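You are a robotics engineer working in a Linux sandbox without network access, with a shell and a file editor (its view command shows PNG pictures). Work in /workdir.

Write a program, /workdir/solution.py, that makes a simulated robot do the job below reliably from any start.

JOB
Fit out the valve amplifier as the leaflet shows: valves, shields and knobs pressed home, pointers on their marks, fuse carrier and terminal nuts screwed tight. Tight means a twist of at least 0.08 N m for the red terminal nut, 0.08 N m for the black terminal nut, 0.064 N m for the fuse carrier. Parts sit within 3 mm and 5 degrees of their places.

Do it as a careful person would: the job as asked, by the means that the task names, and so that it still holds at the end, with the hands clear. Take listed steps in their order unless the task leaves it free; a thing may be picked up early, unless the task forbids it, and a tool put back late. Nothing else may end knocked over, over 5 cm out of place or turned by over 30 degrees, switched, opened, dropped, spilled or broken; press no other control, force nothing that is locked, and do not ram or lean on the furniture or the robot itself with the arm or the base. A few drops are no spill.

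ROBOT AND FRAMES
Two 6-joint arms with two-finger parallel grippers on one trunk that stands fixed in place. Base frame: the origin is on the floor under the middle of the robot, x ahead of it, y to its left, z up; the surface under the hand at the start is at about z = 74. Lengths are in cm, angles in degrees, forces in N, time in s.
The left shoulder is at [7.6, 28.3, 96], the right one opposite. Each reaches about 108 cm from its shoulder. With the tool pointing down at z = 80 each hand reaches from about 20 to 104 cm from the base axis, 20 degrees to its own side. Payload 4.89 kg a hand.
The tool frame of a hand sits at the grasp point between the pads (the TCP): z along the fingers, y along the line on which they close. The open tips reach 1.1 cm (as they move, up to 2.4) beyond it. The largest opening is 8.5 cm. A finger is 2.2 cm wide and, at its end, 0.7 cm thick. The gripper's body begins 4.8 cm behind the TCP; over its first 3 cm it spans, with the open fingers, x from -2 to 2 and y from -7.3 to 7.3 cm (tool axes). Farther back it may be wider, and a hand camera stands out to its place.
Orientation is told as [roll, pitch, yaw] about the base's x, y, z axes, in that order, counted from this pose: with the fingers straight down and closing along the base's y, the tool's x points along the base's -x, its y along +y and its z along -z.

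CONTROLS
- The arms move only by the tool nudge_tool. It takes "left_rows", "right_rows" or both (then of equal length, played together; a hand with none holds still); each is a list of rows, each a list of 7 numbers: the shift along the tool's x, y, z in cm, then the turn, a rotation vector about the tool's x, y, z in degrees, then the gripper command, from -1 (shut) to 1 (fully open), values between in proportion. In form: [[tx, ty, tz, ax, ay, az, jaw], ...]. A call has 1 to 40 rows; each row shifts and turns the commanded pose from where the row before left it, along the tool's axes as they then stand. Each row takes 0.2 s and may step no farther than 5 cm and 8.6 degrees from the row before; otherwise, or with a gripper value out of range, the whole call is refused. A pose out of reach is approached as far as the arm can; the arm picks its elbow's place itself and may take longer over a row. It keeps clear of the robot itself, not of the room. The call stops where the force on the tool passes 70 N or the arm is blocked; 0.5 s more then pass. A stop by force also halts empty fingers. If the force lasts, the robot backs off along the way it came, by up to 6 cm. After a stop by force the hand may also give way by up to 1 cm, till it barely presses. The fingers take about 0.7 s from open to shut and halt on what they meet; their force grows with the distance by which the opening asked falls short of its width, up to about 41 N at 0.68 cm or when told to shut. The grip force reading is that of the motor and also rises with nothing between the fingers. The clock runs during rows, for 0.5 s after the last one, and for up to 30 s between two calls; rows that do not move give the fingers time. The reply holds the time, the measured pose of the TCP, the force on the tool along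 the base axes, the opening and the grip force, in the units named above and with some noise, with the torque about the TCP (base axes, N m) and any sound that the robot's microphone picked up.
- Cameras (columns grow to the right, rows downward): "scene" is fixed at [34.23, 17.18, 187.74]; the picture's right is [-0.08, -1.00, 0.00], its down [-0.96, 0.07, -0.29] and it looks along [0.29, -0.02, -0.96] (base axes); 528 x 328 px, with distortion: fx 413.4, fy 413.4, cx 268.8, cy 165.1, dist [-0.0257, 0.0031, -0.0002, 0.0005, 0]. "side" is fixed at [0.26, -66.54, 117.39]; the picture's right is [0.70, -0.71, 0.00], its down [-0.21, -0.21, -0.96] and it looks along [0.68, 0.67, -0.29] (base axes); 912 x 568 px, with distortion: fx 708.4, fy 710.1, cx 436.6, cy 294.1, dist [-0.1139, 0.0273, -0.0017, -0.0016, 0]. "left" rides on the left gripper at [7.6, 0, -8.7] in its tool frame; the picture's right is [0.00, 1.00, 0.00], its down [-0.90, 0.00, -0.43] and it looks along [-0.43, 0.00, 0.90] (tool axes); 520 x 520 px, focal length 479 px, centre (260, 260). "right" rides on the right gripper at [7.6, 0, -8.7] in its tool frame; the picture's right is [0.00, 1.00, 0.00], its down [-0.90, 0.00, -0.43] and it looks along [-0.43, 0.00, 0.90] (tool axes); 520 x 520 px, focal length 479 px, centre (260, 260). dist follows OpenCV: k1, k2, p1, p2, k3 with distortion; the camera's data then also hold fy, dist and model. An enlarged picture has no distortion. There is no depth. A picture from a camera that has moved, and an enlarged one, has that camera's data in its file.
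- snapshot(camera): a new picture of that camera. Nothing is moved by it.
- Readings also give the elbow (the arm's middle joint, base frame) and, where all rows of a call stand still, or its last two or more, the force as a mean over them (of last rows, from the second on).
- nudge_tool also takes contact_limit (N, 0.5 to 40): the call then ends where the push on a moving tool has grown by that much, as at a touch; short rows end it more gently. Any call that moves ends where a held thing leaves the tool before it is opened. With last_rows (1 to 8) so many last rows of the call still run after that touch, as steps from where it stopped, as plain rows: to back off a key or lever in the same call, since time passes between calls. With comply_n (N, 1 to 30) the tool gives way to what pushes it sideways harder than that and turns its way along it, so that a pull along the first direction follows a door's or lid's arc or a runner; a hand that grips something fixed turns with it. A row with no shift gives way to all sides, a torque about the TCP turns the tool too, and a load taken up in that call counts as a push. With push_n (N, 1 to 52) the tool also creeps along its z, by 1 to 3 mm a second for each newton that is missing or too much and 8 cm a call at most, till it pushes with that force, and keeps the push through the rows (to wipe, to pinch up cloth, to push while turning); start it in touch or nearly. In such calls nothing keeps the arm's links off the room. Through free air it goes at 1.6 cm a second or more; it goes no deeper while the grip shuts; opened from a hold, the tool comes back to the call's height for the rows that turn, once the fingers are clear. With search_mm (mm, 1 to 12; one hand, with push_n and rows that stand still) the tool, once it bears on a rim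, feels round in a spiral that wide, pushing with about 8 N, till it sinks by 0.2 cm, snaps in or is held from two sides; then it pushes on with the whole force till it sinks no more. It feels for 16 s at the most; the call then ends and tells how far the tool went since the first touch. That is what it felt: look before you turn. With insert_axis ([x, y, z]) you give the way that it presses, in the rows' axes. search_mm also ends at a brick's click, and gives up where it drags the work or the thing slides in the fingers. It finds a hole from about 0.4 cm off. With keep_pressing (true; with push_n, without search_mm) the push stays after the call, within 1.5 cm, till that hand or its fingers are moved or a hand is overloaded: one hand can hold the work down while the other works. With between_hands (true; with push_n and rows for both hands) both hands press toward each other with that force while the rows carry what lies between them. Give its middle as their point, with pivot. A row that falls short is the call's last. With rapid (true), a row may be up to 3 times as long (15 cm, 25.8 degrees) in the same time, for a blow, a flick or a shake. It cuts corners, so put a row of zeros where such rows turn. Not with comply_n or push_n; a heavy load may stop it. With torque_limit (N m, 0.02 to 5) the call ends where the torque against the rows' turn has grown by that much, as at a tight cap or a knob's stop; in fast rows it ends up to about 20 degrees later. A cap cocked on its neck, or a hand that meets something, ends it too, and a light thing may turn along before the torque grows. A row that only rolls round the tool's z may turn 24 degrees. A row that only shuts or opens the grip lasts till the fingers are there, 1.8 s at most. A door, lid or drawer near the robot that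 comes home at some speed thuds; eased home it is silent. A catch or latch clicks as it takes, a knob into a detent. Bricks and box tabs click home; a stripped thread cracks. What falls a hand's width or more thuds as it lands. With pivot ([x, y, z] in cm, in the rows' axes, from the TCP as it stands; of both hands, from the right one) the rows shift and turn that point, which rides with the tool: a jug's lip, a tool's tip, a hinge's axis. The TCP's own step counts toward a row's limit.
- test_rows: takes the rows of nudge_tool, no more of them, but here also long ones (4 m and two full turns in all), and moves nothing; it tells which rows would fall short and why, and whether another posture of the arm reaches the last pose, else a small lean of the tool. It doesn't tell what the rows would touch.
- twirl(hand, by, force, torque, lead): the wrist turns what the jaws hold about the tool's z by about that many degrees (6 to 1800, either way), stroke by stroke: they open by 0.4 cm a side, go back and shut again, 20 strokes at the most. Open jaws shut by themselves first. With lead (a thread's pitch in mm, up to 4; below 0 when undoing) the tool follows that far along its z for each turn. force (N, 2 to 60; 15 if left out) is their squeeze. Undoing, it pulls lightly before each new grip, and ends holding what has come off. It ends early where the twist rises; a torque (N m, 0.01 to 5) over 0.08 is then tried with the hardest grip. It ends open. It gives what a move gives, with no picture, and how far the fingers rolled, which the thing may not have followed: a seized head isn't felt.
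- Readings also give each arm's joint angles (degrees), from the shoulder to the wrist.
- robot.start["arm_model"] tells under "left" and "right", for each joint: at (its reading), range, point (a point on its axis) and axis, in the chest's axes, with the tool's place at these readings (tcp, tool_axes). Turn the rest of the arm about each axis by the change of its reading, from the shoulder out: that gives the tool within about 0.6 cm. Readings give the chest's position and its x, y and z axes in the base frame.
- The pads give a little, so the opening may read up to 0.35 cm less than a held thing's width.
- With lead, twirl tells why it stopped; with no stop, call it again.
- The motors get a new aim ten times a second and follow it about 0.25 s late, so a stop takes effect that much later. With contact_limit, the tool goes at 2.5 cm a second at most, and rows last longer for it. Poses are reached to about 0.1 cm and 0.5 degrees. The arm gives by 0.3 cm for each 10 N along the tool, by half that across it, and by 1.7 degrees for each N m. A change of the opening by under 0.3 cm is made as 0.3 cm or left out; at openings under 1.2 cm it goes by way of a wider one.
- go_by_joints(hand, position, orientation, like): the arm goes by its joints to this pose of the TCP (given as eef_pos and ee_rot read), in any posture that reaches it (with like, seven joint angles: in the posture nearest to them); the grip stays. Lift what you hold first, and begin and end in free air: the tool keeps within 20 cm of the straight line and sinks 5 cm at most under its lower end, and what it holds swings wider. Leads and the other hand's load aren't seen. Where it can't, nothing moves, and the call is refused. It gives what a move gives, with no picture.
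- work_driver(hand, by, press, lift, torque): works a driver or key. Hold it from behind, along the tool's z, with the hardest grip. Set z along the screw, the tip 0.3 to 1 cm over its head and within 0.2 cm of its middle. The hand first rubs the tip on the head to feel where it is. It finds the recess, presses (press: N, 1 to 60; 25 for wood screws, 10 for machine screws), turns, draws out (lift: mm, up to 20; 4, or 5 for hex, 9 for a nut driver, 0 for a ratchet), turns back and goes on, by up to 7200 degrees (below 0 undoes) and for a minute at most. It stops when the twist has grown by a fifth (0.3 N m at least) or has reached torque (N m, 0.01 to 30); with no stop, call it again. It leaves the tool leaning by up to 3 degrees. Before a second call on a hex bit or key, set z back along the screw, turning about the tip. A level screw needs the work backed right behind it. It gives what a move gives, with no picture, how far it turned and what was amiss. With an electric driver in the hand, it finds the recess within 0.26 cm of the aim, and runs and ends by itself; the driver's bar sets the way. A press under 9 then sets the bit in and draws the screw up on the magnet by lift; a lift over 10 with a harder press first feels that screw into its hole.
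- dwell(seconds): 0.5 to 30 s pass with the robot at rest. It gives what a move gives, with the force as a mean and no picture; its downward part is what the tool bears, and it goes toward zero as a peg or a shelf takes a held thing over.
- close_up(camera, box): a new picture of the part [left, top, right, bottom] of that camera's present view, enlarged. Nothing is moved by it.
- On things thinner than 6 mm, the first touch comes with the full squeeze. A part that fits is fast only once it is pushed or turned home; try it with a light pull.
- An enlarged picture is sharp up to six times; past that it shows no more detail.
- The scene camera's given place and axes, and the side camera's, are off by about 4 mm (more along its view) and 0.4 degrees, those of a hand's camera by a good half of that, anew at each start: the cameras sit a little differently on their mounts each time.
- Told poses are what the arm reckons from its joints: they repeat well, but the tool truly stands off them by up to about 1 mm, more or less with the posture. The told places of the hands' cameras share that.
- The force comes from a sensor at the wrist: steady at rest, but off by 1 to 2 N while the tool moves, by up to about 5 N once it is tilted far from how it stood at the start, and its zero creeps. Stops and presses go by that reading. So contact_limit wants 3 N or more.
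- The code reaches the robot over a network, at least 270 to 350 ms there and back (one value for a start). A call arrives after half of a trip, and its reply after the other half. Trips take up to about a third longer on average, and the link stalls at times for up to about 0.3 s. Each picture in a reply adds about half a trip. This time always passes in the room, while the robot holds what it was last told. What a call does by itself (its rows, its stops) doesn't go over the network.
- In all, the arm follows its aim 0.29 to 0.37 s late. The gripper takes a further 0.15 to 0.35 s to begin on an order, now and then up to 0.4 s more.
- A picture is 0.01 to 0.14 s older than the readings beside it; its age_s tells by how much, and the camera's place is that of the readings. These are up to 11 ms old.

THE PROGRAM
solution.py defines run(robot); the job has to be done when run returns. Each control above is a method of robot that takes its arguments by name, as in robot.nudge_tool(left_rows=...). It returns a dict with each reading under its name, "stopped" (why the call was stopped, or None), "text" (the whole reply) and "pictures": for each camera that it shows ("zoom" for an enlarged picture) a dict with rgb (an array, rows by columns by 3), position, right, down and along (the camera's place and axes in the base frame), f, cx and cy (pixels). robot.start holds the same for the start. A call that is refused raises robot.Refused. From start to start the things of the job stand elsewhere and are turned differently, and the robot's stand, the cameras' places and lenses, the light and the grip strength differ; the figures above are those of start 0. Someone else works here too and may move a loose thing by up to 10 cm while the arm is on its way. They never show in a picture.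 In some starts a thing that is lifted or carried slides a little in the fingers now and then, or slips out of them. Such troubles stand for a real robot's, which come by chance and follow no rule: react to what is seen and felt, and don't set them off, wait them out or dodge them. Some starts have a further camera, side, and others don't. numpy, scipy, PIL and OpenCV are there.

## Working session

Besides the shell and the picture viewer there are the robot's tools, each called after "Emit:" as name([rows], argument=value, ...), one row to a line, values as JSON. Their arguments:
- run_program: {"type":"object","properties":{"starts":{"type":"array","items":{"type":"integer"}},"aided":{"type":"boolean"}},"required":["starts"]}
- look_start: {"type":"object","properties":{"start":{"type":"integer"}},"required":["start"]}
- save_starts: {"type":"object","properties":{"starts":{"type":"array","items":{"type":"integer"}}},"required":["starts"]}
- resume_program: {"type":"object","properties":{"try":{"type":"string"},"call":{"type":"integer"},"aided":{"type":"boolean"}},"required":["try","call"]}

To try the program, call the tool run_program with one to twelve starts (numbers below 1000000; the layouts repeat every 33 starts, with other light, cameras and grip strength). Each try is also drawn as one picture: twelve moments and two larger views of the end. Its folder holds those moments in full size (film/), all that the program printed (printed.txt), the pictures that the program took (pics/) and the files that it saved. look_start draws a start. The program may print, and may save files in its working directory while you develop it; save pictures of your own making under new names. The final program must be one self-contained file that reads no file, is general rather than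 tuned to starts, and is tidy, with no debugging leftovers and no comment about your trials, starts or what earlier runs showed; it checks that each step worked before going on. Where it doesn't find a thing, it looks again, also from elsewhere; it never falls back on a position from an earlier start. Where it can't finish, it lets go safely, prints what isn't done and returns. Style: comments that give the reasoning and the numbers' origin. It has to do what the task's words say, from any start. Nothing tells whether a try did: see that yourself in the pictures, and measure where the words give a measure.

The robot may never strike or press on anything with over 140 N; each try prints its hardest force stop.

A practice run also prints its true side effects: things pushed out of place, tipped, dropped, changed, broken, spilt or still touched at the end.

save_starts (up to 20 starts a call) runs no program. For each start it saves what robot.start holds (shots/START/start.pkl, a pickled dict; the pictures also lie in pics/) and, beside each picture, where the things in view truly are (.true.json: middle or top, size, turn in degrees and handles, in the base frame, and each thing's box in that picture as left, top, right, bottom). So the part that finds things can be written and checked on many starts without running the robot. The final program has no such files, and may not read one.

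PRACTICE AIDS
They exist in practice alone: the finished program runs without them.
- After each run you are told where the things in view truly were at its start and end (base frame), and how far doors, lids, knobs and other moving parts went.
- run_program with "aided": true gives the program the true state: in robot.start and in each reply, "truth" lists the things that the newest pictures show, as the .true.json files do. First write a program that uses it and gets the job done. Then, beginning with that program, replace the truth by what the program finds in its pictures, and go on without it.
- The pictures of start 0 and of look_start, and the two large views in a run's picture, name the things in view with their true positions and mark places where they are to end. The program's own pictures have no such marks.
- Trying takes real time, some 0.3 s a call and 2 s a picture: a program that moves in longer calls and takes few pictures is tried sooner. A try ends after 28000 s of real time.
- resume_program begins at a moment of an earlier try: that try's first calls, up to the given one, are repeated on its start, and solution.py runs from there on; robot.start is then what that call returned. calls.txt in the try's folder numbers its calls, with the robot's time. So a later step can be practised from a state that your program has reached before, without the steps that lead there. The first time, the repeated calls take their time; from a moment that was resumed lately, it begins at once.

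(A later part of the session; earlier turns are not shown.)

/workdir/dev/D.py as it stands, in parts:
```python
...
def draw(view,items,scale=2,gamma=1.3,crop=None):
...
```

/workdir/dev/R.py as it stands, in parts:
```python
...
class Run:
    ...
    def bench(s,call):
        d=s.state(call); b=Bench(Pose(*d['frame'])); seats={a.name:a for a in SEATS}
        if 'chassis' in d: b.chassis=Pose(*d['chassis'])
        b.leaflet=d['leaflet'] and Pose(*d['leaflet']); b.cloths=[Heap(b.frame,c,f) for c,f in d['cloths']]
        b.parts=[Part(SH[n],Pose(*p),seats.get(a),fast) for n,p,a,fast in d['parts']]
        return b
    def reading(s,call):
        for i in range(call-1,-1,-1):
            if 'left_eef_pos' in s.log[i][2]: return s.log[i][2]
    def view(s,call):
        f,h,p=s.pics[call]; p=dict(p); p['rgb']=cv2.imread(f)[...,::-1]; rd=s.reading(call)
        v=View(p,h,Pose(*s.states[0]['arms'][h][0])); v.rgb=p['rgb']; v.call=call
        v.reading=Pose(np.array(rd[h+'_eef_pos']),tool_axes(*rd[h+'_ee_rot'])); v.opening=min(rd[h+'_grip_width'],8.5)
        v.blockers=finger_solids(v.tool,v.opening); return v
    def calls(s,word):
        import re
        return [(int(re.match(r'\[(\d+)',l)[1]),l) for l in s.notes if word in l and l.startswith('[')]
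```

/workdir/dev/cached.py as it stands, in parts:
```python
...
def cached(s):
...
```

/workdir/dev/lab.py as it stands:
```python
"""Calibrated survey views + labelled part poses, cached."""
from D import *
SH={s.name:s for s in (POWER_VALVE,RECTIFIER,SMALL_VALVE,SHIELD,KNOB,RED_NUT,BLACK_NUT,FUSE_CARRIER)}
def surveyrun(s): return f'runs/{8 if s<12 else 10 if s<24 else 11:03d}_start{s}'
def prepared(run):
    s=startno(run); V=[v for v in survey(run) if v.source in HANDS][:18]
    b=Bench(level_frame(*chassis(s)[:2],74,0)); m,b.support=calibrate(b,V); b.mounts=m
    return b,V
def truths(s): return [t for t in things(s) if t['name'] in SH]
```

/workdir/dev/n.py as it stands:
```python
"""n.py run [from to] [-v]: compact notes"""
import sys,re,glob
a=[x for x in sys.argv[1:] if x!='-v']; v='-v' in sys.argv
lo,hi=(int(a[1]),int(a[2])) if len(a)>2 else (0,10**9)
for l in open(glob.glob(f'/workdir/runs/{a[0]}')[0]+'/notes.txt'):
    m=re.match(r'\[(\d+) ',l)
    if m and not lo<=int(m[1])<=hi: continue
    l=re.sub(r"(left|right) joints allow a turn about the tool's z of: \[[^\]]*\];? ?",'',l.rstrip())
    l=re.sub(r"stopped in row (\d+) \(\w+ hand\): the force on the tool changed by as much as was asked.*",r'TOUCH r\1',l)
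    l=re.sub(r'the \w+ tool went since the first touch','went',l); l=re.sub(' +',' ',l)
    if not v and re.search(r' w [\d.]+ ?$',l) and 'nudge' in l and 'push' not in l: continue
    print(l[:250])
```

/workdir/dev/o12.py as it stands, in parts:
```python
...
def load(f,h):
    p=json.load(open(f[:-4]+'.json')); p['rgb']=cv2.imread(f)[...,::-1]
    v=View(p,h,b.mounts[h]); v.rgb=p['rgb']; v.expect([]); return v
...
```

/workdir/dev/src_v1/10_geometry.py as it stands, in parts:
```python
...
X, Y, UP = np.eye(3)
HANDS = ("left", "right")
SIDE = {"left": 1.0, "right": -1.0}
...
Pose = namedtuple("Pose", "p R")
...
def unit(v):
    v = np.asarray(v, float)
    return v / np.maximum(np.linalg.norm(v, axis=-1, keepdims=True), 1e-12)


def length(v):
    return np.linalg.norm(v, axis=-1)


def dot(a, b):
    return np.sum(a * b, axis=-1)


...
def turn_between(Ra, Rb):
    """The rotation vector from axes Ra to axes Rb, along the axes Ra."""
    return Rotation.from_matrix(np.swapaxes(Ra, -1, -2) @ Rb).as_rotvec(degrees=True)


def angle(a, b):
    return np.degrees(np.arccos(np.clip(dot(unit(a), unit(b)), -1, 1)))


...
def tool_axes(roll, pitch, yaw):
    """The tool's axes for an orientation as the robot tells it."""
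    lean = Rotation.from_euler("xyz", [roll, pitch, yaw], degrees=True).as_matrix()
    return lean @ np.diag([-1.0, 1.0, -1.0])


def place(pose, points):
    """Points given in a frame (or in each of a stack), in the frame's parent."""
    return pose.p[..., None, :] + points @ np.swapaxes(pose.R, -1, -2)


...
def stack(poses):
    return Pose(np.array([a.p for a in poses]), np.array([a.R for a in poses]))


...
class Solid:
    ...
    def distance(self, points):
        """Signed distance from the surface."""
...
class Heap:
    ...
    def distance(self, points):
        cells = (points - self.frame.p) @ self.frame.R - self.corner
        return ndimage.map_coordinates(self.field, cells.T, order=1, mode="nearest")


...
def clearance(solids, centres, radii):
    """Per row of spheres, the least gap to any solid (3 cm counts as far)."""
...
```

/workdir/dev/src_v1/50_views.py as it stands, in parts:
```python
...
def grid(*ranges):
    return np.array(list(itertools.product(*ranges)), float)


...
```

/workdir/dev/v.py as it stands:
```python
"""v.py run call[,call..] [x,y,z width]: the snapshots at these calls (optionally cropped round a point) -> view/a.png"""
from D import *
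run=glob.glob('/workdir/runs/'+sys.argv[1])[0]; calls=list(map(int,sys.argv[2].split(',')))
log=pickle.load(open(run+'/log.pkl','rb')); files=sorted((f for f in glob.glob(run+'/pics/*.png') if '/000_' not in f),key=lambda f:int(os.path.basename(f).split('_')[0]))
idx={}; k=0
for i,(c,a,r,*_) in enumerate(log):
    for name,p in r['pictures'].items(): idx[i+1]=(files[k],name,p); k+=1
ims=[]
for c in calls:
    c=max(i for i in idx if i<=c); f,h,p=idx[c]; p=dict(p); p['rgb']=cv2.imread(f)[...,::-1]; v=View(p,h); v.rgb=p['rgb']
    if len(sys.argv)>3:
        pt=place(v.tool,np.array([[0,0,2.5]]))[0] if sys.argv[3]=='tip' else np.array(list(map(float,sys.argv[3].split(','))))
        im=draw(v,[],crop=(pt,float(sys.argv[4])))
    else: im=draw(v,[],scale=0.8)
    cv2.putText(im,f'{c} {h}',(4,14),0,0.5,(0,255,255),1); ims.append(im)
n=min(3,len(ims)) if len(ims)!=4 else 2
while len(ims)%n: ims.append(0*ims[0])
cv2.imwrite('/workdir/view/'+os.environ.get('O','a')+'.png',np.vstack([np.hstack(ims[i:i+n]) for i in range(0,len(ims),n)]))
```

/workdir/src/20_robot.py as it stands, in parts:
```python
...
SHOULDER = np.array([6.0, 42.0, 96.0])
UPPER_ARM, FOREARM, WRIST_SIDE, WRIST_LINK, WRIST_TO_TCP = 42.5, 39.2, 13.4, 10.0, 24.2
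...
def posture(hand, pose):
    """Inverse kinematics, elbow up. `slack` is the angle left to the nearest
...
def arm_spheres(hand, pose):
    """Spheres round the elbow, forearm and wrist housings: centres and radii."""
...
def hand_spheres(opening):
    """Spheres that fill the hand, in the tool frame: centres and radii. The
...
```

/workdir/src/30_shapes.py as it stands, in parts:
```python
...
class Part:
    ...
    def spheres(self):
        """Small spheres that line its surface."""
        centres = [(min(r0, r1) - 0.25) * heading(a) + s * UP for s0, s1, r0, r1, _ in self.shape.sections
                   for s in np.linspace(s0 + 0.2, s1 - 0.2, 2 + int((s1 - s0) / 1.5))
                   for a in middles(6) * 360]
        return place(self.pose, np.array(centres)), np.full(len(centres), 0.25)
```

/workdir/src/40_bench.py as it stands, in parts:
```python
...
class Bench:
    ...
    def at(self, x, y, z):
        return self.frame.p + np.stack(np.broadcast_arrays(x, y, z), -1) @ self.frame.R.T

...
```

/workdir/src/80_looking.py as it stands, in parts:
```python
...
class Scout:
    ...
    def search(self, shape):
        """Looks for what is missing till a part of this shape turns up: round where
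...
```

```bash
cd /workdir; cat > dev/felt.py <<'E'
from R import *
import re
rows={}
for d in sorted(glob.glob('/workdir/runs/'+sys.argv[1])):
    name=os.path.basename(d)
    if name=='015_start34': continue
    r=Run(name); heads=r.calls('== ')
    for i,(c,a,rep,*_) in enumerate(r.log):
        if 'search_mm' not in a: continue
        h='left' if 'left_rows' in a else 'right'
        l=[l for c0,l in heads if c0<=i][-1]; m=re.search(r'== \d+ (.*) -> (.*)',l)
        P=lambda k:Pose(np.array(r.reading(k)[h+'_eef_pos']),tool_axes(*r.reading(k)[h+'_ee_rot']))
        # commanded start of the feel: replay rows
        before,touch,end=P(i-1),P(i),P(i+1)
        ih=[l for c0,l in r.calls('in_hand') if c0<=i][-2:]
        dd=np.array(re.search(r' d \[(.*?)\]',ih[-1])[1].split(),float)
        if len(ih)==2 and i-int(re.match(r'\[(\d+)',ih[0])[1])<5: dd+=np.array(re.search(r' d \[(.*?)\]',ih[0])[1].split(),float)
        lean=angle(touch.R[:,2],-UP); u=unit(touch.R[:,2]*[1,1,0]) if lean>5 else unit(touch.R[:,0]*[1,1,0]); w=np.cross(UP,u)
        dl=end.p-touch.p; rot=turn_between(touch.R,end.R)
        rows.setdefault(m[1],[]).append(f"{name[-2:]} L{lean:2.0f} in{before.p[2]-touch.p[2]-1.3:+.2f} dz{dl[2]:+.2f} u{dot(dl,u):+.2f} w{dot(dl,w):+.2f} d{length(dd):.2f} {'S' if 'snap' in str(rep.get('heard')) else '-'}")
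for k in sys.argv[2:] or rows:
    k=[a for a in rows if a.startswith(k)][0]
    print(k); v=sorted(rows[k],key=lambda s:int(s[4:6]))
    for j in range(0,len(v),3): print('  ',' | '.join(v[j:j+3]))
E
cd dev; python felt.py '015_*' power rect small red black fuse
```

```text
power valve
   36 L 1 in+0.19 dz-0.87 u-0.08 w+0.02 d0.11 S | 51 L 1 in+0.21 dz-0.90 u-0.02 w-0.06 d0.03 S | 36 L31 in+0.17 dz-1.03 u-0.07 w-0.10 d0.09 S
   38 L31 in+0.19 dz-0.87 u-0.05 w-0.02 d0.05 S | 43 L31 in+0.08 dz-1.05 u-0.07 w+0.03 d0.04 S | 39 L32 in+0.15 dz-1.03 u-0.01 w-0.02 d0.13 S
   38 L35 in+0.21 dz-0.95 u-0.18 w-0.02 d0.13 S | 37 L45 in+0.27 dz-0.84 u+0.00 w-0.04 d0.05 S | 42 L45 in+0.25 dz-0.91 u-0.09 w+0.01 d0.02 S
   48 L45 in+0.14 dz-1.01 u-0.12 w-0.04 d0.04 S | 64 L45 in+0.27 dz-0.89 u-0.04 w-0.08 d0.07 S | 39 L46 in+0.15 dz-0.91 u-0.10 w-0.06 d0.05 S
   39 L46 in+0.14 dz-0.91 u-0.02 w+0.01 d0.05 S | 43 L46 in+0.24 dz-0.87 u-0.11 w-0.05 d0.09 S | 49 L46 in+0.29 dz-0.89 u-0.08 w-0.03 d0.03 S
   51 L46 in+0.16 dz-1.05 u-0.23 w-0.09 d0.02 S | 52 L46 in+0.16 dz-0.89 u-0.06 w-0.01 d0.03 S | 52 L46 in+0.28 dz-0.45 u+0.08 w-0.03 d0.16 -
   52 L46 in+0.16 dz-0.29 u-0.39 w-0.04 d0.08 - | 64 L46 in+0.19 dz-1.01 u-0.11 w+0.03 d0.10 S | 64 L46 in+0.11 dz-1.06 u-0.09 w+0.01 d0.16 S
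   38 L47 in+0.25 dz-0.86 u-0.09 w-0.05 d0.11 S | 38 L47 in+0.20 dz-0.98 u-0.05 w+0.05 d0.08 S | 43 L47 in+0.28 dz-0.87 u-0.02 w+0.03 d0.11 S
   48 L47 in+0.17 dz-0.99 u-0.11 w+0.04 d0.24 S | 49 L47 in+0.03 dz-1.02 u-0.16 w+0.00 d0.21 S | 51 L47 in+0.21 dz-0.92 u+0.03 w-0.03 d0.09 S
   48 L57 in-0.08 dz-0.75 u+0.27 w-0.06 d0.38 - | 52 L58 in+0.15 dz-0.59 u-0.09 w+0.03 d0.27 - | 37 L60 in+0.26 dz-0.94 u-0.07 w-0.03 d0.08 S
   37 L60 in+0.14 dz-0.40 u+0.13 w+0.01 d0.09 - | 42 L60 in-0.01 dz-1.09 u-0.08 w+0.03 d0.05 S | 51 L60 in+0.24 dz-0.91 u-0.03 w-0.02 d0.10 S
   36 L61 in+0.08 dz-1.05 u-0.02 w+0.03 d0.10 S | 36 L61 in+0.24 dz-0.98 u-0.02 w+0.01 d0.08 S | 37 L61 in+0.21 dz-1.00 u-0.10 w-0.01 d0.10 S
   39 L61 in+0.14 dz-0.88 u-0.07 w+0.02 d0.07 S | 42 L61 in+0.40 dz-0.94 u-0.11 w-0.09 d0.18 S | 42 L61 in+0.35 dz-1.23 u+0.10 w+0.07 d0.15 S
   43 L61 in+0.32 dz-0.86 u-0.09 w-0.06 d0.07 S | 48 L61 in+0.31 dz-0.31 u-0.08 w-0.15 d0.05 - | 49 L61 in+0.31 dz-1.10 u-0.15 w+0.01 d0.21 S
   49 L61 in+0.23 dz-1.07 u-0.19 w+0.01 d0.17 S | 64 L61 in+0.30 dz-0.90 u-0.04 w-0.04 d0.12 S
rectifier valve
   38 L 0 in+0.02 dz-0.90 u+0.04 w+0.00 d0.10 S | 48 L 0 in+0.16 dz-0.86 u-0.03 w+0.02 d0.09 S | 42 L44 in+0.06 dz-1.07 u-0.10 w-0.00 d0.04 S
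   37 L45 in+0.19 dz-1.06 u-0.12 w-0.01 d0.10 S | 43 L45 in-0.04 dz-1.12 u-0.14 w+0.05 d0.14 S | 52 L45 in+0.15 dz-0.92 u-0.11 w+0.03 d0.06 S
   51 L47 in+0.02 dz-0.77 u-0.43 w-0.06 d0.18 - | 64 L58 in+0.10 dz-0.93 u-0.11 w-0.07 d0.73 S | 64 L59 in+0.23 dz-0.65 u-0.35 w-0.02 d0.13 -
   36 L60 in+0.36 dz-1.08 u-0.04 w+0.02 d0.02 S | 39 L60 in+0.14 dz-0.85 u-0.10 w+0.01 d0.19 S | 49 L60 in+0.16 dz-0.90 u-0.04 w-0.02 d0.04 S
small valve
   42 L 0 in-0.15 dz-0.78 u+0.02 w-0.02 d0.04 S | 36 L 1 in-0.01 dz-0.80 u+0.15 w+0.06 d0.07 S | 37 L 1 in+0.10 dz-0.72 u+0.02 w+0.04 d0.10 S
   38 L 1 in-0.08 dz-0.77 u+0.02 w+0.00 d0.08 S | 39 L 1 in-0.18 dz-0.80 u+0.03 w-0.04 d0.10 S | 43 L 1 in-0.14 dz-0.81 u-0.05 w+0.05 d0.13 S
   43 L 1 in-0.01 dz-0.78 u+0.06 w-0.08 d0.11 S | 48 L 1 in-0.09 dz-0.76 u+0.04 w+0.01 d0.05 S | 48 L 1 in+0.00 dz-0.61 u+0.05 w+0.00 d0.08 S
   49 L 1 in-0.01 dz-0.61 u-0.04 w+0.02 d0.10 S | 52 L 1 in-0.18 dz-0.80 u+0.08 w-0.01 d0.12 S | 64 L 1 in-0.23 dz-0.79 u+0.12 w-0.02 d0.07 S
   64 L 1 in+0.05 dz-0.63 u+0.03 w+0.01 d0.08 S | 36 L 2 in-0.01 dz-0.66 u-0.01 w-0.01 d0.12 S | 37 L 2 in-0.06 dz-0.78 u+0.04 w+0.06 d0.09 S
   38 L 2 in+0.18 dz-0.64 u+0.01 w+0.01 d0.09 S | 39 L 2 in+0.06 dz-0.77 u-0.11 w+0.00 d0.09 S | 42 L 2 in+0.10 dz-0.62 u+0.03 w-0.03 d0.11 S
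   49 L 2 in-0.16 dz-0.82 u+0.04 w+0.05 d0.09 S | 51 L 2 in-0.10 dz-0.80 u-0.08 w+0.06 d0.04 S | 52 L 2 in-0.01 dz-0.67 u+0.11 w+0.04 d0.13 S
   51 L43 in-0.12 dz-0.80 u-0.13 w-0.06 d0.21 S
red terminal nut
   42 L 1 in-0.11 dz-0.80 u-0.08 w+0.08 d0.04 -
black terminal nut
   43 L 0 in+0.15 dz-0.69 u+0.01 w+0.05 d0.07 - | 37 L51 in+0.31 dz-0.37 u-0.02 w+0.01 d0.75 - | 37 L51 in+0.20 dz-1.29 u-0.36 w+0.01 d0.72 -
   37 L57 in-0.08 dz-0.83 u+0.20 w+0.06 d0.11 -
fuse carrier
   43 L57 in-0.08 dz-1.70 u+0.42 w-0.08 d0.59 -
```

```bash
cd /workdir; python - <<'E'
import pickle,glob
log=pickle.load(open('runs/015_start51/log.pkl','rb'))
for i in (81,83): print([l for l in log[i][2]['text'].splitlines() if l.startswith('left') and ('joint' in l or 'ee' in l or 'elbow' in l or 'reach' in l)])
E
grep -l "test_rows" runs/*/calls.txt | head -3; grep -h "meet the robot" runs/*/notes.txt | grep -v "64.9" | cut -c1-220 | head; python dev/n.py 015_start52 270 400 | grep -E "TROUBLE|==|stopped in row.*passed|on_seat|in_hand|plan|went|49" | cut -c1-200 | head -40
```

```text
['left_eef_pos: [64.92, 36.56, 81.92]', 'left_ee_rot: [-22.4, 53.4, -134.9]', 'left_joint angles: [11.8, 41.0, 0.0, 110.1, 160.0, 146.1, -116.5]', 'left_elbow: [33.2, 35.6, 128.1]', "left hand out of reach, approached as far as the arm can: row 18 (row 18: the arm would meet the robot's body; short by 0.3 cm and 1.0 degrees)", "left joints allow a turn about the tool's z of: [50.0, -290.0]"]
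['left_eef_pos: [64.9, 36.57, 82.67]', 'left_ee_rot: [-22.3, 53.3, -134.8]', 'left_joint angles: [11.7, 40.1, 0.0, 110.2, 159.2, 146.0, -116.5]', 'left_elbow: [32.61, 35.8, 128.51]', "left hand out of reach, approached as far as the arm can: row 1 (row 1: the arm would meet the robot's body; short by 1.1 cm and 0.0 degrees)", "left joints allow a turn about the tool's z of: [50.0, -290.0]"]
[270 t1110] on_seat(1) [ 0. -0.01 0.15] tilt 0.4 yaw -0.1 edges 0.64
[270 t1110] == 11 power valve -> power socket 1
[274 t1120] plan left slant 45 lean 47 cost 1.8 w 2.9/3.50 straight True
[283 t1151] in_hand foot [ 3.34 -0.03 5.13] d [-0. -0.03 0. ] turn [-0. 0.6 0. ] edges 0.65
[285 t1159] . nudge l {'push_n': 30} [76.29 -6.78 86.02] F [-0.3 1.4 1.7] w 2.88 went: [-0.01, -0.05, -0.85]; heard: snap; stopped in row 8 (left hand): it sank and bears again, or is held from two si
[288 t1163] on_seat(1) [ 0.01 -0.04 0.03] tilt 0.5 yaw -0.1 edges 0.69
[288 t1163] == 12 power valve -> power socket 2
[293 t1174] plan left slant 45 lean 41 cost 1.0 w 2.9/4.00 straight True
[302 t1203] in_hand foot [ 4.22 -0.01 5.88] d [ 0.07 -0.01 -0.14] turn [ 0.1 0.8 -0.1] edges 0.70
[304 t1225] . nudge l {'push_n': 30} [ 76.03 -11.81 87.62] F [ 7.4 -4.5 7.6] w 2.76 went: [0.11, -0.03, -0.36]
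[307 t1229] on_seat(1) [-0.01 0.01 0.48] tilt 0.7 yaw -0.1 edges 0.71
[314 t1253] . nudge r {'push_n': 49} [ 77.35 -11.87 92.14] F [-6.1 0.3 48.8] w 0.0 heard: snap
[317 t1256] on_seat(1) [ 0.01 -0.01 -0.04] tilt 0.4 yaw -0.1 edges 0.72
[317 t1256] == 13 power valve -> power socket 3
[321 t1264] measured(2) 0.61 power valve [ 78.49 -42.15 76.29] ax[ 0.19 0.98 -0.02] moved 0.06 mark 0.50
[321 t1264] plan right slant 60 lean 31 cost 2.3 w 3.26/4.36 straight True
[329 t1284] in_hand foot [ 1.28 -0.01 3.08] d [-0.22 -0.01 0.16] turn [ 0.3 -2.3 -0.5] edges 0.78
[331 t1291] . nudge r {'push_n': 30} [ 77.19 -19.55 83.26] F [ 4.7 -0.4 7.4] w 3.23 went: [-0.03, -0.06, -0.52]; stopped in row 8 (right hand): it sank and bears again, or is held from two sides; the 
[334 t1295] on_seat(1) [-0.02 -0.05 0.52] tilt 1.1 yaw -0.1 edges 0.70
[340 t1313] . nudge r {'push_n': 49} [ 77.22 -17.86 92.16] F [-4.3 -1.7 49.6] w 0.0 heard: snap
[343 t1317] on_seat(1) [-0.06 0.01 0.02] tilt 0.8 yaw -0.1 edges 0.66
[343 t1317] == 14 power valve -> power socket 4
[347 t1326] plan right slant 90 lean 3 cost 0.3 w 2.9/4.00 straight False
[349 t1333] confirm [ 0.03 0. -0.01] 0.1 merit 0.57
[362 t1374] plan left slant 45 lean 47 cost 1.0 w 2.9/4.00 straight True
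[370 t1395] in_hand foot [ 3.31 -0.02 5.12] d [ 0.05 -0.02 -0.06] turn [ 0. 1.2 -0. ] edges 0.69
[372 t1417] . nudge l {'push_n': 30} [ 75.45 -23.81 86.74] F [ 3.2 -9.1 6.7] w 2.88 went: [-0.36, -0.03, -0.06]
[375 t1421] on_seat(1) [-0.08 0. -0.03] tilt 0.8 yaw -0.1 edges 0.50
[382 t1444] . nudge r {'push_n': 49} [ 77.6 -23.93 92.35] F [0.8 0.2 2.7] w 0.0 stops so far: 1, the hardest at 70 N; stopped in row 5 (right hand): the force on the tool passed its limit at 70 N (the
[385 t1447] on_seat(1) [-0.17 -0.09 1.17] tilt 2.0 yaw -0.1 edges 0.51
[387 t1450] on_seat(2) [-0.15 -0.07 -0.03] tilt 1.6 yaw -0.1 edges 0.50
```

```bash
cd /workdir/dev; cat > cloth.py <<'E'
from R import *
# deepest intrusion of hand/arm into the cloth heaps at the end of each call
for name in sys.argv[1:]:
    r=Run(name); b=r.bench(50); out=[]
    for i,(c,a,rep,*_) in enumerate(r.log):
        for h in HANDS:
            if h+'_rows' in a:
                p=Pose(np.array(rep[h+'_eef_pos']),tool_axes(*rep[h+'_ee_rot'])); cs,rs=hand_spheres(min(8.5,rep[h+'_grip_width']))
                ac,ar=arm_spheres(h,stack([p]))
                g=clearance(b.cloths,np.concatenate([place(stack([p]),cs),ac],-2),np.append(rs,ar))[0]
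                if g<0.5: out.append(f'{i+1}{h[0]}:{g:.1f}')
    print(name,len(b.cloths),' '.join(out))
E
python cloth.py 015_start3{6,7,8,9} 015_start4{2,3,8,9} 015_start5{1,2} 015_start64; cd ..; python dev/n.py 015_start37 360 460 | grep -E "TROUBLE|==|measured|plan|take|find" | cut -c1-160
```

```text
015_start36 2 
015_start37 2 421r:0.4 423r:-1.4 424r:-1.4
015_start38 2 
015_start39 2 418l:0.3 419l:0.3
015_start42 2 
015_start43 2 
015_start48 2 
015_start49 2 
015_start51 2 241r:-0.3 242r:0.0
015_start52 2 
015_start64 2 
[364 t1313] measured(2) 0.53 power valve [86.86 39.74 75.54] ax[-0.33 0.94 -0.04] moved 0.16 mark 0.50
[364 t1313] plan left slant 60 lean 32 cost 1.1 w 2.9/4.00 straight True
[368 t1330] take w 2.76 off -0.02 0.00
[374 t1349] . nudge l {'push_n': 30} [71.11 3.07 86.84] F [ 0.2 -0.7 3.6] w 2.76 went: [-0.03, -0.08, -0.92]; heard: snap; stopped in row 8 (left hand): it sank
[377 t1352] == 12 power valve -> power socket 2
[382 t1363] measured(2) 0.55 power valve [74.11 37.14 76.31] ax[ 0.19 -0.98 -0.03] moved 0.07 mark 0.50
[382 t1363] plan left slant 45 lean 47 cost 1.6 w 3.26/4.36 straight True
[386 t1376] take w 3.25 off 0.03 0.00
[392 t1400] . nudge l {'push_n': 30} [71.87 -3.22 83.82] F [0. 0.3 2.8] w 3.25 went: [0.05, -0.01, -0.83]; heard: snap; stopped in row 8 (left hand): it sank an
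[395 t1404] == 13 power valve -> power socket 3
[401 t1422] measured(2) 0.61 power valve [ 86.9 -33.77 75.87] ax[-0.43 0.9 0.09] moved 0.03 mark 0.50
[401 t1422] plan right slant 60 lean 29 cost 1.2 w 2.9/4.00 straight True
[405 t1432] take w 2.87 off -0.02 -0.00
[411 t1451] . nudge r {'push_n': 30} [70.51 -7.8 86.8 ] F [-0.2 0.2 -2.8] w 2.87 went: [-0.08, 0.0, -0.88]; heard: snap; stopped in row 8 (right hand): it sank 
[414 t1455] == 14 power valve -> power socket 4
[419 t1467] measured(2) 0.58 power valve [ 65.04 -48.26 75.56] ax[ 1. 0.01 -0.02] moved 0.02 mark 0.50
[419 t1467] plan right slant 60 lean 31 cost 3.8 w 2.9/4.00 straight True
[424 t1482] take w 2.83 off 0.01 0.00
[431 t1498] . nudge r {'push_n': 30} [ 70.83 -13.82 86.29] F [ 1. -2.3 -5.7] w 2.76 went: [0.13, -0.03, -0.19]; stopped in row 8 (right hand): the held thing le
```

```bash
cd /workdir; python dev/v.py 015_start37 417,419,422,429,434,444; grep "^\[431 " runs/015_start37/notes.txt | cut -c1-400; python dev/n.py 015_start37 419 446 -v | cut -c1-140; ls runs/015_start37/film
```

```text
[431 t1498]     . nudge r {'push_n': 30} [ 70.83 -13.82  86.29] F [ 1.  -2.3 -5.7] w 2.76 the right tool went since the first touch: [0.13, -0.03, -0.19]; stopped in row 8 (right hand): the held thing left the tool; the commanded pose is now the measured one
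[419 t1467] measured(2) 0.58 power valve [ 65.04 -48.26 75.56] ax[ 1. 0.01 -0.02] moved 0.02 mark 0.50
[419 t1467] plan right slant 60 lean 31 cost 3.8 w 2.9/4.00 straight True
[422 t1475] confirm [-0.02 -0.03 -0.01] 0.7 merit 0.50
[423 t1480] . nudge r [ 65.79 -48.19 77.12] F [0.3 0.2 0.1] w 3.99
[424 t1482] take w 2.83 off 0.01 0.00
[429 t1492] in_hand foot [ 4.15 -0.08 4.08] d [ 0.01 -0.08 -0.03] turn [ 0.6 -0.6 -1. ] edges 0.72
[430 t1496] . nudge r [ 70.7 -13.83 86.69] F [-0.2 -0.4 -4.5] w 2.83 TOUCH r12
[431 t1498] . nudge r {'push_n': 30} [ 70.83 -13.82 86.29] F [ 1. -2.3 -5.7] w 2.76 went: [0.13, -0.03, -0.19]; stopped in row 8 (right hand
[434 t1502] on_seat(1) [ 0.06 -0.01 0.65] tilt 1.1 yaw -0.1 edges 0.67
[440 t1524] . nudge l [ 72.05 -13.78 92.84] F [0.4 0.2 0.8] w 0.0
[441 t1526] . nudge l {'push_n': 49} [ 72.18 -13.88 92.16] F [-3.6 1.9 47.9] w 0.0 heard: snap
[444 t1530] on_seat(1) [-0.15 0.01 -0.04] tilt 1.4 yaw -0.1 edges 0.61
[445 t1536] end real 2931 cpu 54
00_0s.png
01_27s.png
02_59s.png
03_103s.png
04_256s.png
05_343s.png
06_454s.png
07_616s.png
08_805s.png
09_1026s.png
10_1276s.png
11_1536s.png
```

View /workdir/view/a.png

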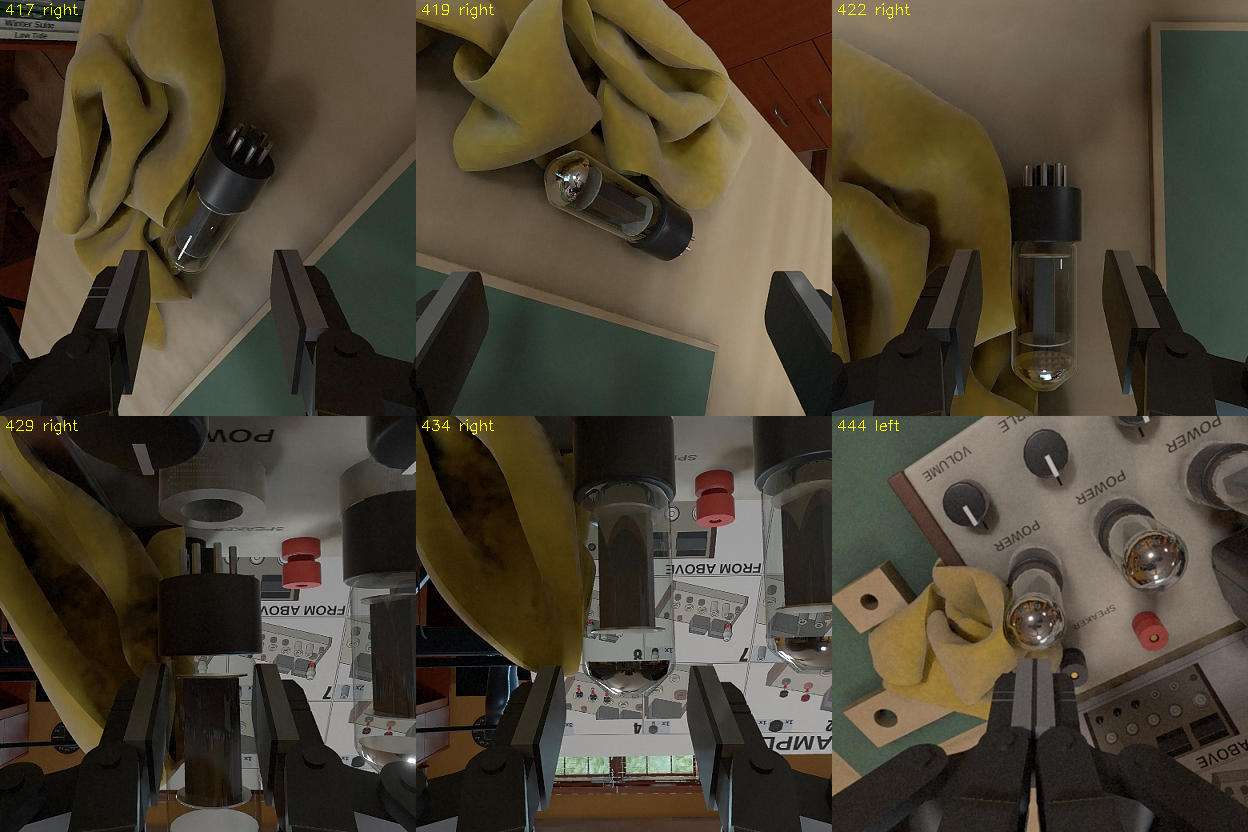

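```bash
cd /workdir; ls runs | awk -F_ '{a[$1]=a[$1]" "$2} END{for(k in a) print k, a[k]}' | sort | sed 's/start//g'; ls dev/cache | head -5; cat dev/cached.py dev/r1.py dev/truth.py | head -90
```

```text
003  0
004  0
005  0 3
006  0
007  0
008  0 1 10 11 2 3 4 5 6 7 8 9
009  0 4 5 7
010  12 13 14 15 16 17 18 19 20 21 22 23
011  24 25 26 27 28 29 30 31 32
012  0 12 2 23
013  2
014  3 9
015  34 36 37 38 39 42 43 48 49 51 52 64
0.pkl
1.pkl
10.pkl
11.pkl
12.pkl
from lab import *
def cached(s):
    d=pickle.load(open(f'/workdir/dev/cache/{s}.pkl','rb')); b=Bench(Pose(*d['frame'])); b.leaflet=Pose(*d['leaflet'])
    b.parts=[Part(SH[n],Pose(*p)) for n,p in d['parts']]; b.cloths=[Heap(b.frame,c,f) for c,f in d['cloths']]
    b.mounts={h:Pose(*m) for h,m in d['mounts'].items()}
    for p in b.parts:
        t=min((t for t in truths(s) if t['name']==p.shape.name),key=lambda t:length(p.middle-t['centre']))
        a=p.axis
        if p.shape.length<2:
            a=np.cos(np.radians(t['tilt']))*UP+np.sin(np.radians(t['tilt']))*(heading(t['yaw']+90.) if t['tilt']>60 else heading(180.))
        elif t['tilt']>45: a=np.cos(np.radians(t['tilt']))*UP+np.sin(np.radians(t['tilt']))*unit(a*[1,1,0])
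        else: a=UP
        p.pose=Pose(np.array(t['centre'])+[0,0,.03]-a*p.shape.length/2,axes_about(a,heading(t['yaw']+90.)))
    return b
def slant(p):
    h = compose(inverse(p.put.tool), p.goal).R[:, 2]
    return "ends" if abs(h[1]) > .7 else round(float(np.degrees(np.arctan2(-h[0], -h[2]))))
from cached import *
def desc(p,part):
    held=compose(inverse(p.pick.tool),part.pose); tipz=tip_reach(p.width)
    return f"{p.hand[0]}{slant(p)} c{p.cost:.1f} w{p.width:.1f}/{p.opening-p.width:.1f} s{-dot(held.p-(tipz-1)*UP,held.R[:,2]):.1f}"+(' ALONG' if angle(p.pick.above.p-p.pick.tool.p,UP)>20 else '')+(' LEAN%.0f'%angle(p.goal.R[:,2],UP) if 1<angle(p.goal.R[:,2],UP)<20 else '')
for s in map(int,sys.argv[1:]):
    b=cached(s); P=Planner(b); out=[]; t0=time.time()
    for step in STEPS:
        for seat in step.seats:
            loose=[p for p in b.loose() if p.shape is step.shape]
            if not loose: out.append('MISSING'); continue
            part=min(loose,key=lambda p:b.local(p.middle)[1]*np.sign(step.seats[-1].y-step.seats[0].y))
            txt=step.shape.name[:3]
            for k in range(4):
                plan=P.onto_seat(part,step,seat)
                if plan: txt+=' '+desc(plan,part); part.pose=b.home(step,seat); part.seat=seat; break
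                who=part; plan=P.aside(part)
                if not plan:
                    who=P.in_the_way(part)
                    if not who: txt+=' STUCK %s'%b.local(part.middle); b.parts.remove(part); break
                    plan=P.aside(who); txt+=' CLEAR '+who.shape.name
                txt+=' ASIDE '+desc(plan,who); who.pose=plan.goal
            if any(a in txt for a in('STUCK','CLEAR','/0.2','/0.5','ALONG','LEAN')) or max(float(a[1:]) for a in txt.split() if a[0]=='c')>2.9 or os.environ.get('ALL'): out.append(txt.replace('/1.1',''))
    print(s,round(time.time()-t0),' | '.join(out))
import json,glob,numpy as np
def things(s):
    seen={}
    for f in glob.glob(f'/workdir/shots/{s%33}/pics/*.true.json'):
        for t in json.load(open(f))['things']: seen[(t['name'],tuple(t['centre']))]=t
    return list(seen.values())
def chassis(s):
    v=[t['centre'] for t in things(s) if t['name']=='small valve']
    return np.array([v[0][0]+4,min(a[1] for a in v)+25,0])
```

```bash
cd /workdir; python dev/n.py 015_start49 80 100 | cut -c1-160; python dev/v.py 015_start49 83,85,87 71,24.6,75.7 14
```

```text
[80 t540] on_seat(1) [ 0.01 -0.01 -0. ] tilt 0.3 yaw -0.0 edges 0.85
[80 t540] == 2 fuse carrier -> fuse holder
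[85 t555] measured(2) 0.64 fuse carrier [71.17 24.52 75.67] ax[-0.57 -0.82 -0. ] moved 0.14 mark 0.50
[85 t555] plan None straight True
[85 t555] TROUBLE no hand can get at the fuse carrier
[89 t565] measured(2) 0.62 fuse carrier [71.15 24.53 75.69] ax[-0.57 -0.82 -0.01] moved 0.03 mark 0.50
[89 t565] plan None straight True
[89 t565] TROUBLE no hand can get at the fuse carrier
[93 t574] measured(2) 0.65 fuse carrier [71.17 24.54 75.66] ax[-0.56 -0.83 -0. ] moved 0.04 mark 0.50
[93 t574] plan None straight True
[93 t574] TROUBLE no hand can get at the fuse carrier
[97 t584] measured(2) 0.62 fuse carrier [71.15 24.54 75.67] ax[-0.56 -0.83 0.01] moved 0.02 mark 0.50
[97 t584] plan None straight True
[97 t584] TROUBLE no hand can get at the fuse carrier
```

View /workdir/view/a.png

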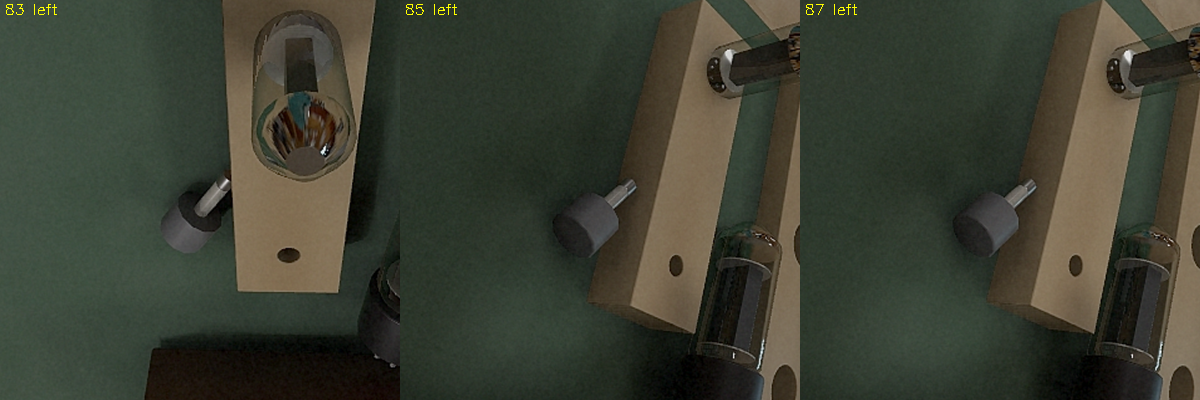

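```bash
cd /workdir/dev; cat > cl2.py <<'E'
from cached import *
for s in range(33):
    b=cached(s); out=[]
    for p in b.parts:
        g=clearance(b.cloths,*p.spheres())
        if g<2.2: out.append(f'{p.shape.name} {g:.1f} {p.middle}')
    if out: print(s,len(b.cloths),' | '.join(out))
E
python cl2.py; cat > cl3.py <<'E'
from R import *
ims=[]
for name,c in (('015_start37',417),('015_start37',419),('015_start37',422),('015_start51',238),('015_start51',240),('015_start39',417)):
    r=Run(name); b=r.bench(c); c=max(k for k in r.pics if k<=c); v=r.view(c)
    xy=grid(np.arange(-48,36,0.15),np.arange(-61,61,0.15),[0.9]); P=b.at(*xy.T); P=P[length(P-v.tool.p)<25]
    d=np.min([h.distance(P) for h in b.cloths],0)
    im=draw(v,[(P[np.abs(d)<0.06],(0,0,255))],scale=0.8); cv2.putText(im,f'{name[-2:]} {c}',(4,14),0,0.5,(0,255,255),1); ims.append(im)
cv2.imwrite('/workdir/view/a.png',np.vstack([np.hstack(ims[:3]),np.hstack(ims[3:])]))
E
python cl3.py
```

```text
0 2 fuse carrier 0.6 [62.6  47.4  74.93]
2 2 valve shield 0.3 [ 89.5  -54.4   75.93] | power valve -0.5 [ 80.1  -55.6   75.93]
4 2 power valve -0.5 [ 65.   -48.2   75.63]
5 2 power valve -0.0 [ 77.1  -53.4   76.13]
6 2 power valve 0.4 [ 85.5  -43.2   76.23]
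10 2 power valve 1.4 [ 61.6  -38.5   76.13]
11 2 power valve -0.1 [ 83.5  -58.    75.63]
12 2 valve shield -0.4 [ 77.1  -56.    75.83]
13 2 valve shield 1.0 [ 76.   -51.    75.43]
16 2 rectifier valve -0.1 [83.2  47.5  75.93] | power valve -0.3 [ 76.3  -45.2   75.93]
18 2 valve shield 0.8 [ 79.1  -40.4   75.43] | power valve 0.3 [ 85.8  -37.1   76.33]
19 2 power valve -0.4 [ 86.1  -57.5   75.63]
25 2 power valve -0.7 [73.4  36.2  75.63] | power valve -0.5 [ 78.9  -54.2   76.23]
26 2 power valve 1.2 [ 65.8  -47.4   76.23]
27 2 power valve -0.1 [84.   38.9  75.63]
30 2 power valve 0.3 [ 76.9  -49.8   75.63] | power valve 0.9 [ 74.1  -46.    75.63]
31 2 power valve -1.0 [ 66.9  -52.9   75.63]
32 2 valve shield 1.8 [ 66.5  -53.3   76.13] | power valve 2.2 [ 72.2  -50.8   76.43]
```

View /workdir/view/a.png

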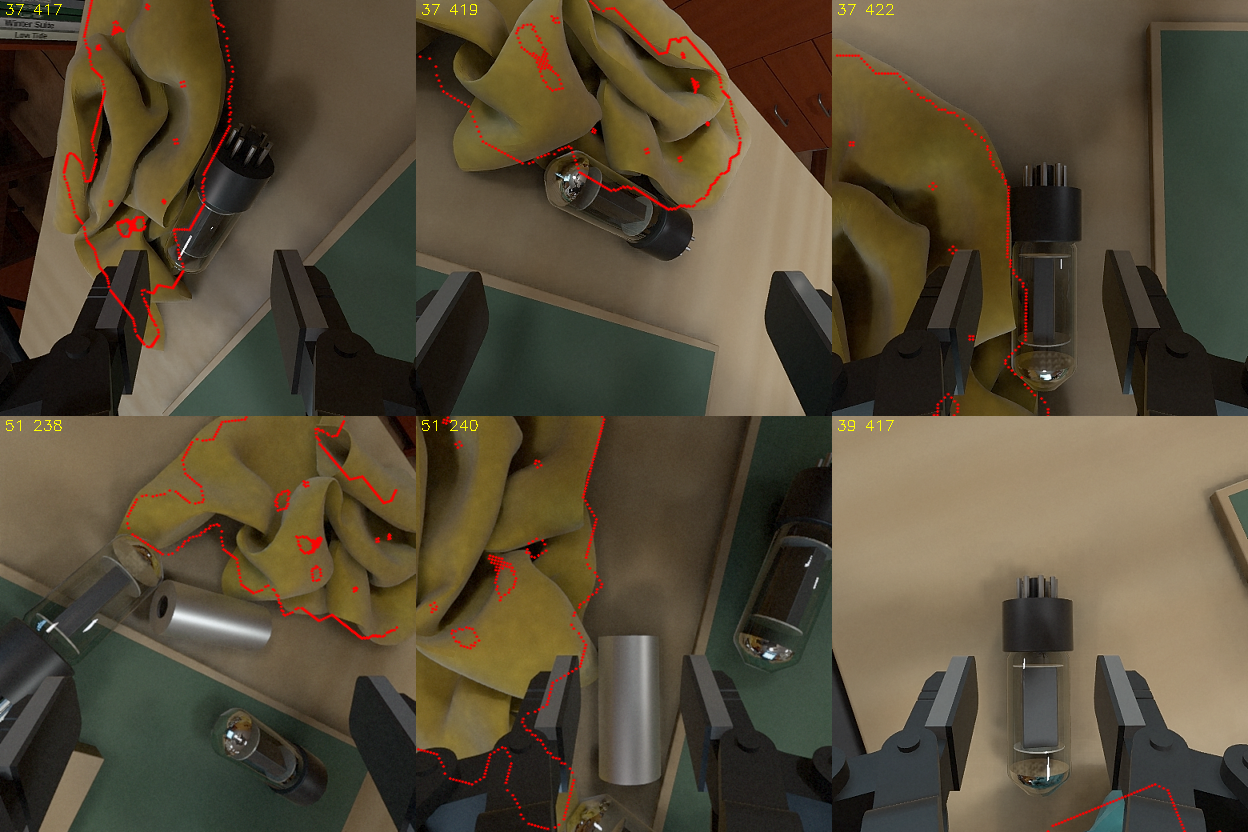

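```bash
cd /workdir/dev; f=$(ls ../runs/*/pics/*zoom*.json | head -1); echo $f; cat $f | tr -d ' \n' | cut -c1-600; echo; grep -h "close_up" $(dirname $(dirname $f))/calls.txt | head -2
cat > selfc.py <<'E'
from R import *
def gap(h,p,o):
    a=posture(h,p); fe=a.wrist_1+WRIST_SIDE*a.across
    cs,rs=hand_spheres(o); P=place(p,cs)
    d=fe-a.elbow; t=np.clip((P-a.elbow)@d/(d@d),0,1); g=length(P-a.elbow-t[:,None]*d)-rs
    sh=SHOULDER*[1,SIDE[h],1]; d=a.elbow-sh; t=np.clip((P-sh)@d/(d@d),0,1); g2=length(P-sh-t[:,None]*d)-rs
    d=a.wrist_1-fe; t=np.clip((P-fe)@d/(d@d),0,1); g3=length(P-fe-t[:,None]*d)-rs
    return g.min(),cs[g.argmin()],g2.min(),g3.min(),cs[g3.argmin()],a.joints
out=[]
for d in glob.glob('/workdir/runs/01[2-5]_*'):
    log=pickle.load(open(d+'/log.pkl','rb'))
    for i,(c,a,rep,*_) in enumerate(log):
        for h in HANDS:
            if h+'_rows' in a:
                p=Pose(np.array(rep[h+'_eef_pos']),tool_axes(*rep[h+'_ee_rot']))
                out.append((*gap(h,p,min(8.5,rep[h+'_grip_width'])),d[-11:],i+1,'reach' in rep['text']))
seen=set()
for key in (0,3):
  n=0
  for o in sorted(out,key=lambda a:a[key]):
    k=(key,o[6],round(o[key],0))
    if k in seen: continue
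    seen.add(k); print(f'{o[0]:.1f}',o[1],f'{o[2]:.1f} {o[3]:.1f}',o[4],o[5].round(),*o[6:]); n+=1
    if n>7: break
  print()
E
python selfc.py
```

```text
../runs/003_start0/pics/004_zoom.json
{"position":[60.76,2.95,110.75],"right":[0.0023,1.0,-0.0004],"down":[0.496,-0.0008,0.8683],"along":[0.8683,-0.0022,-0.496],"f":958.2,"cx":520.0,"cy":520.0,"age_s":0.025}

4 4.3 s close_up
5 4.8 s close_upTraceback (most recent call last):
  File "/workdir/dev/selfc.py", line 11, in <module>
    log=pickle.load(open(d+'/log.pkl','rb'))
                    ~~~~^^^^^^^^^^^^^^^^^^^
FileNotFoundError: [Errno 2] No such file or directory: '/workdir/runs/013_start2/log.pkl'
```

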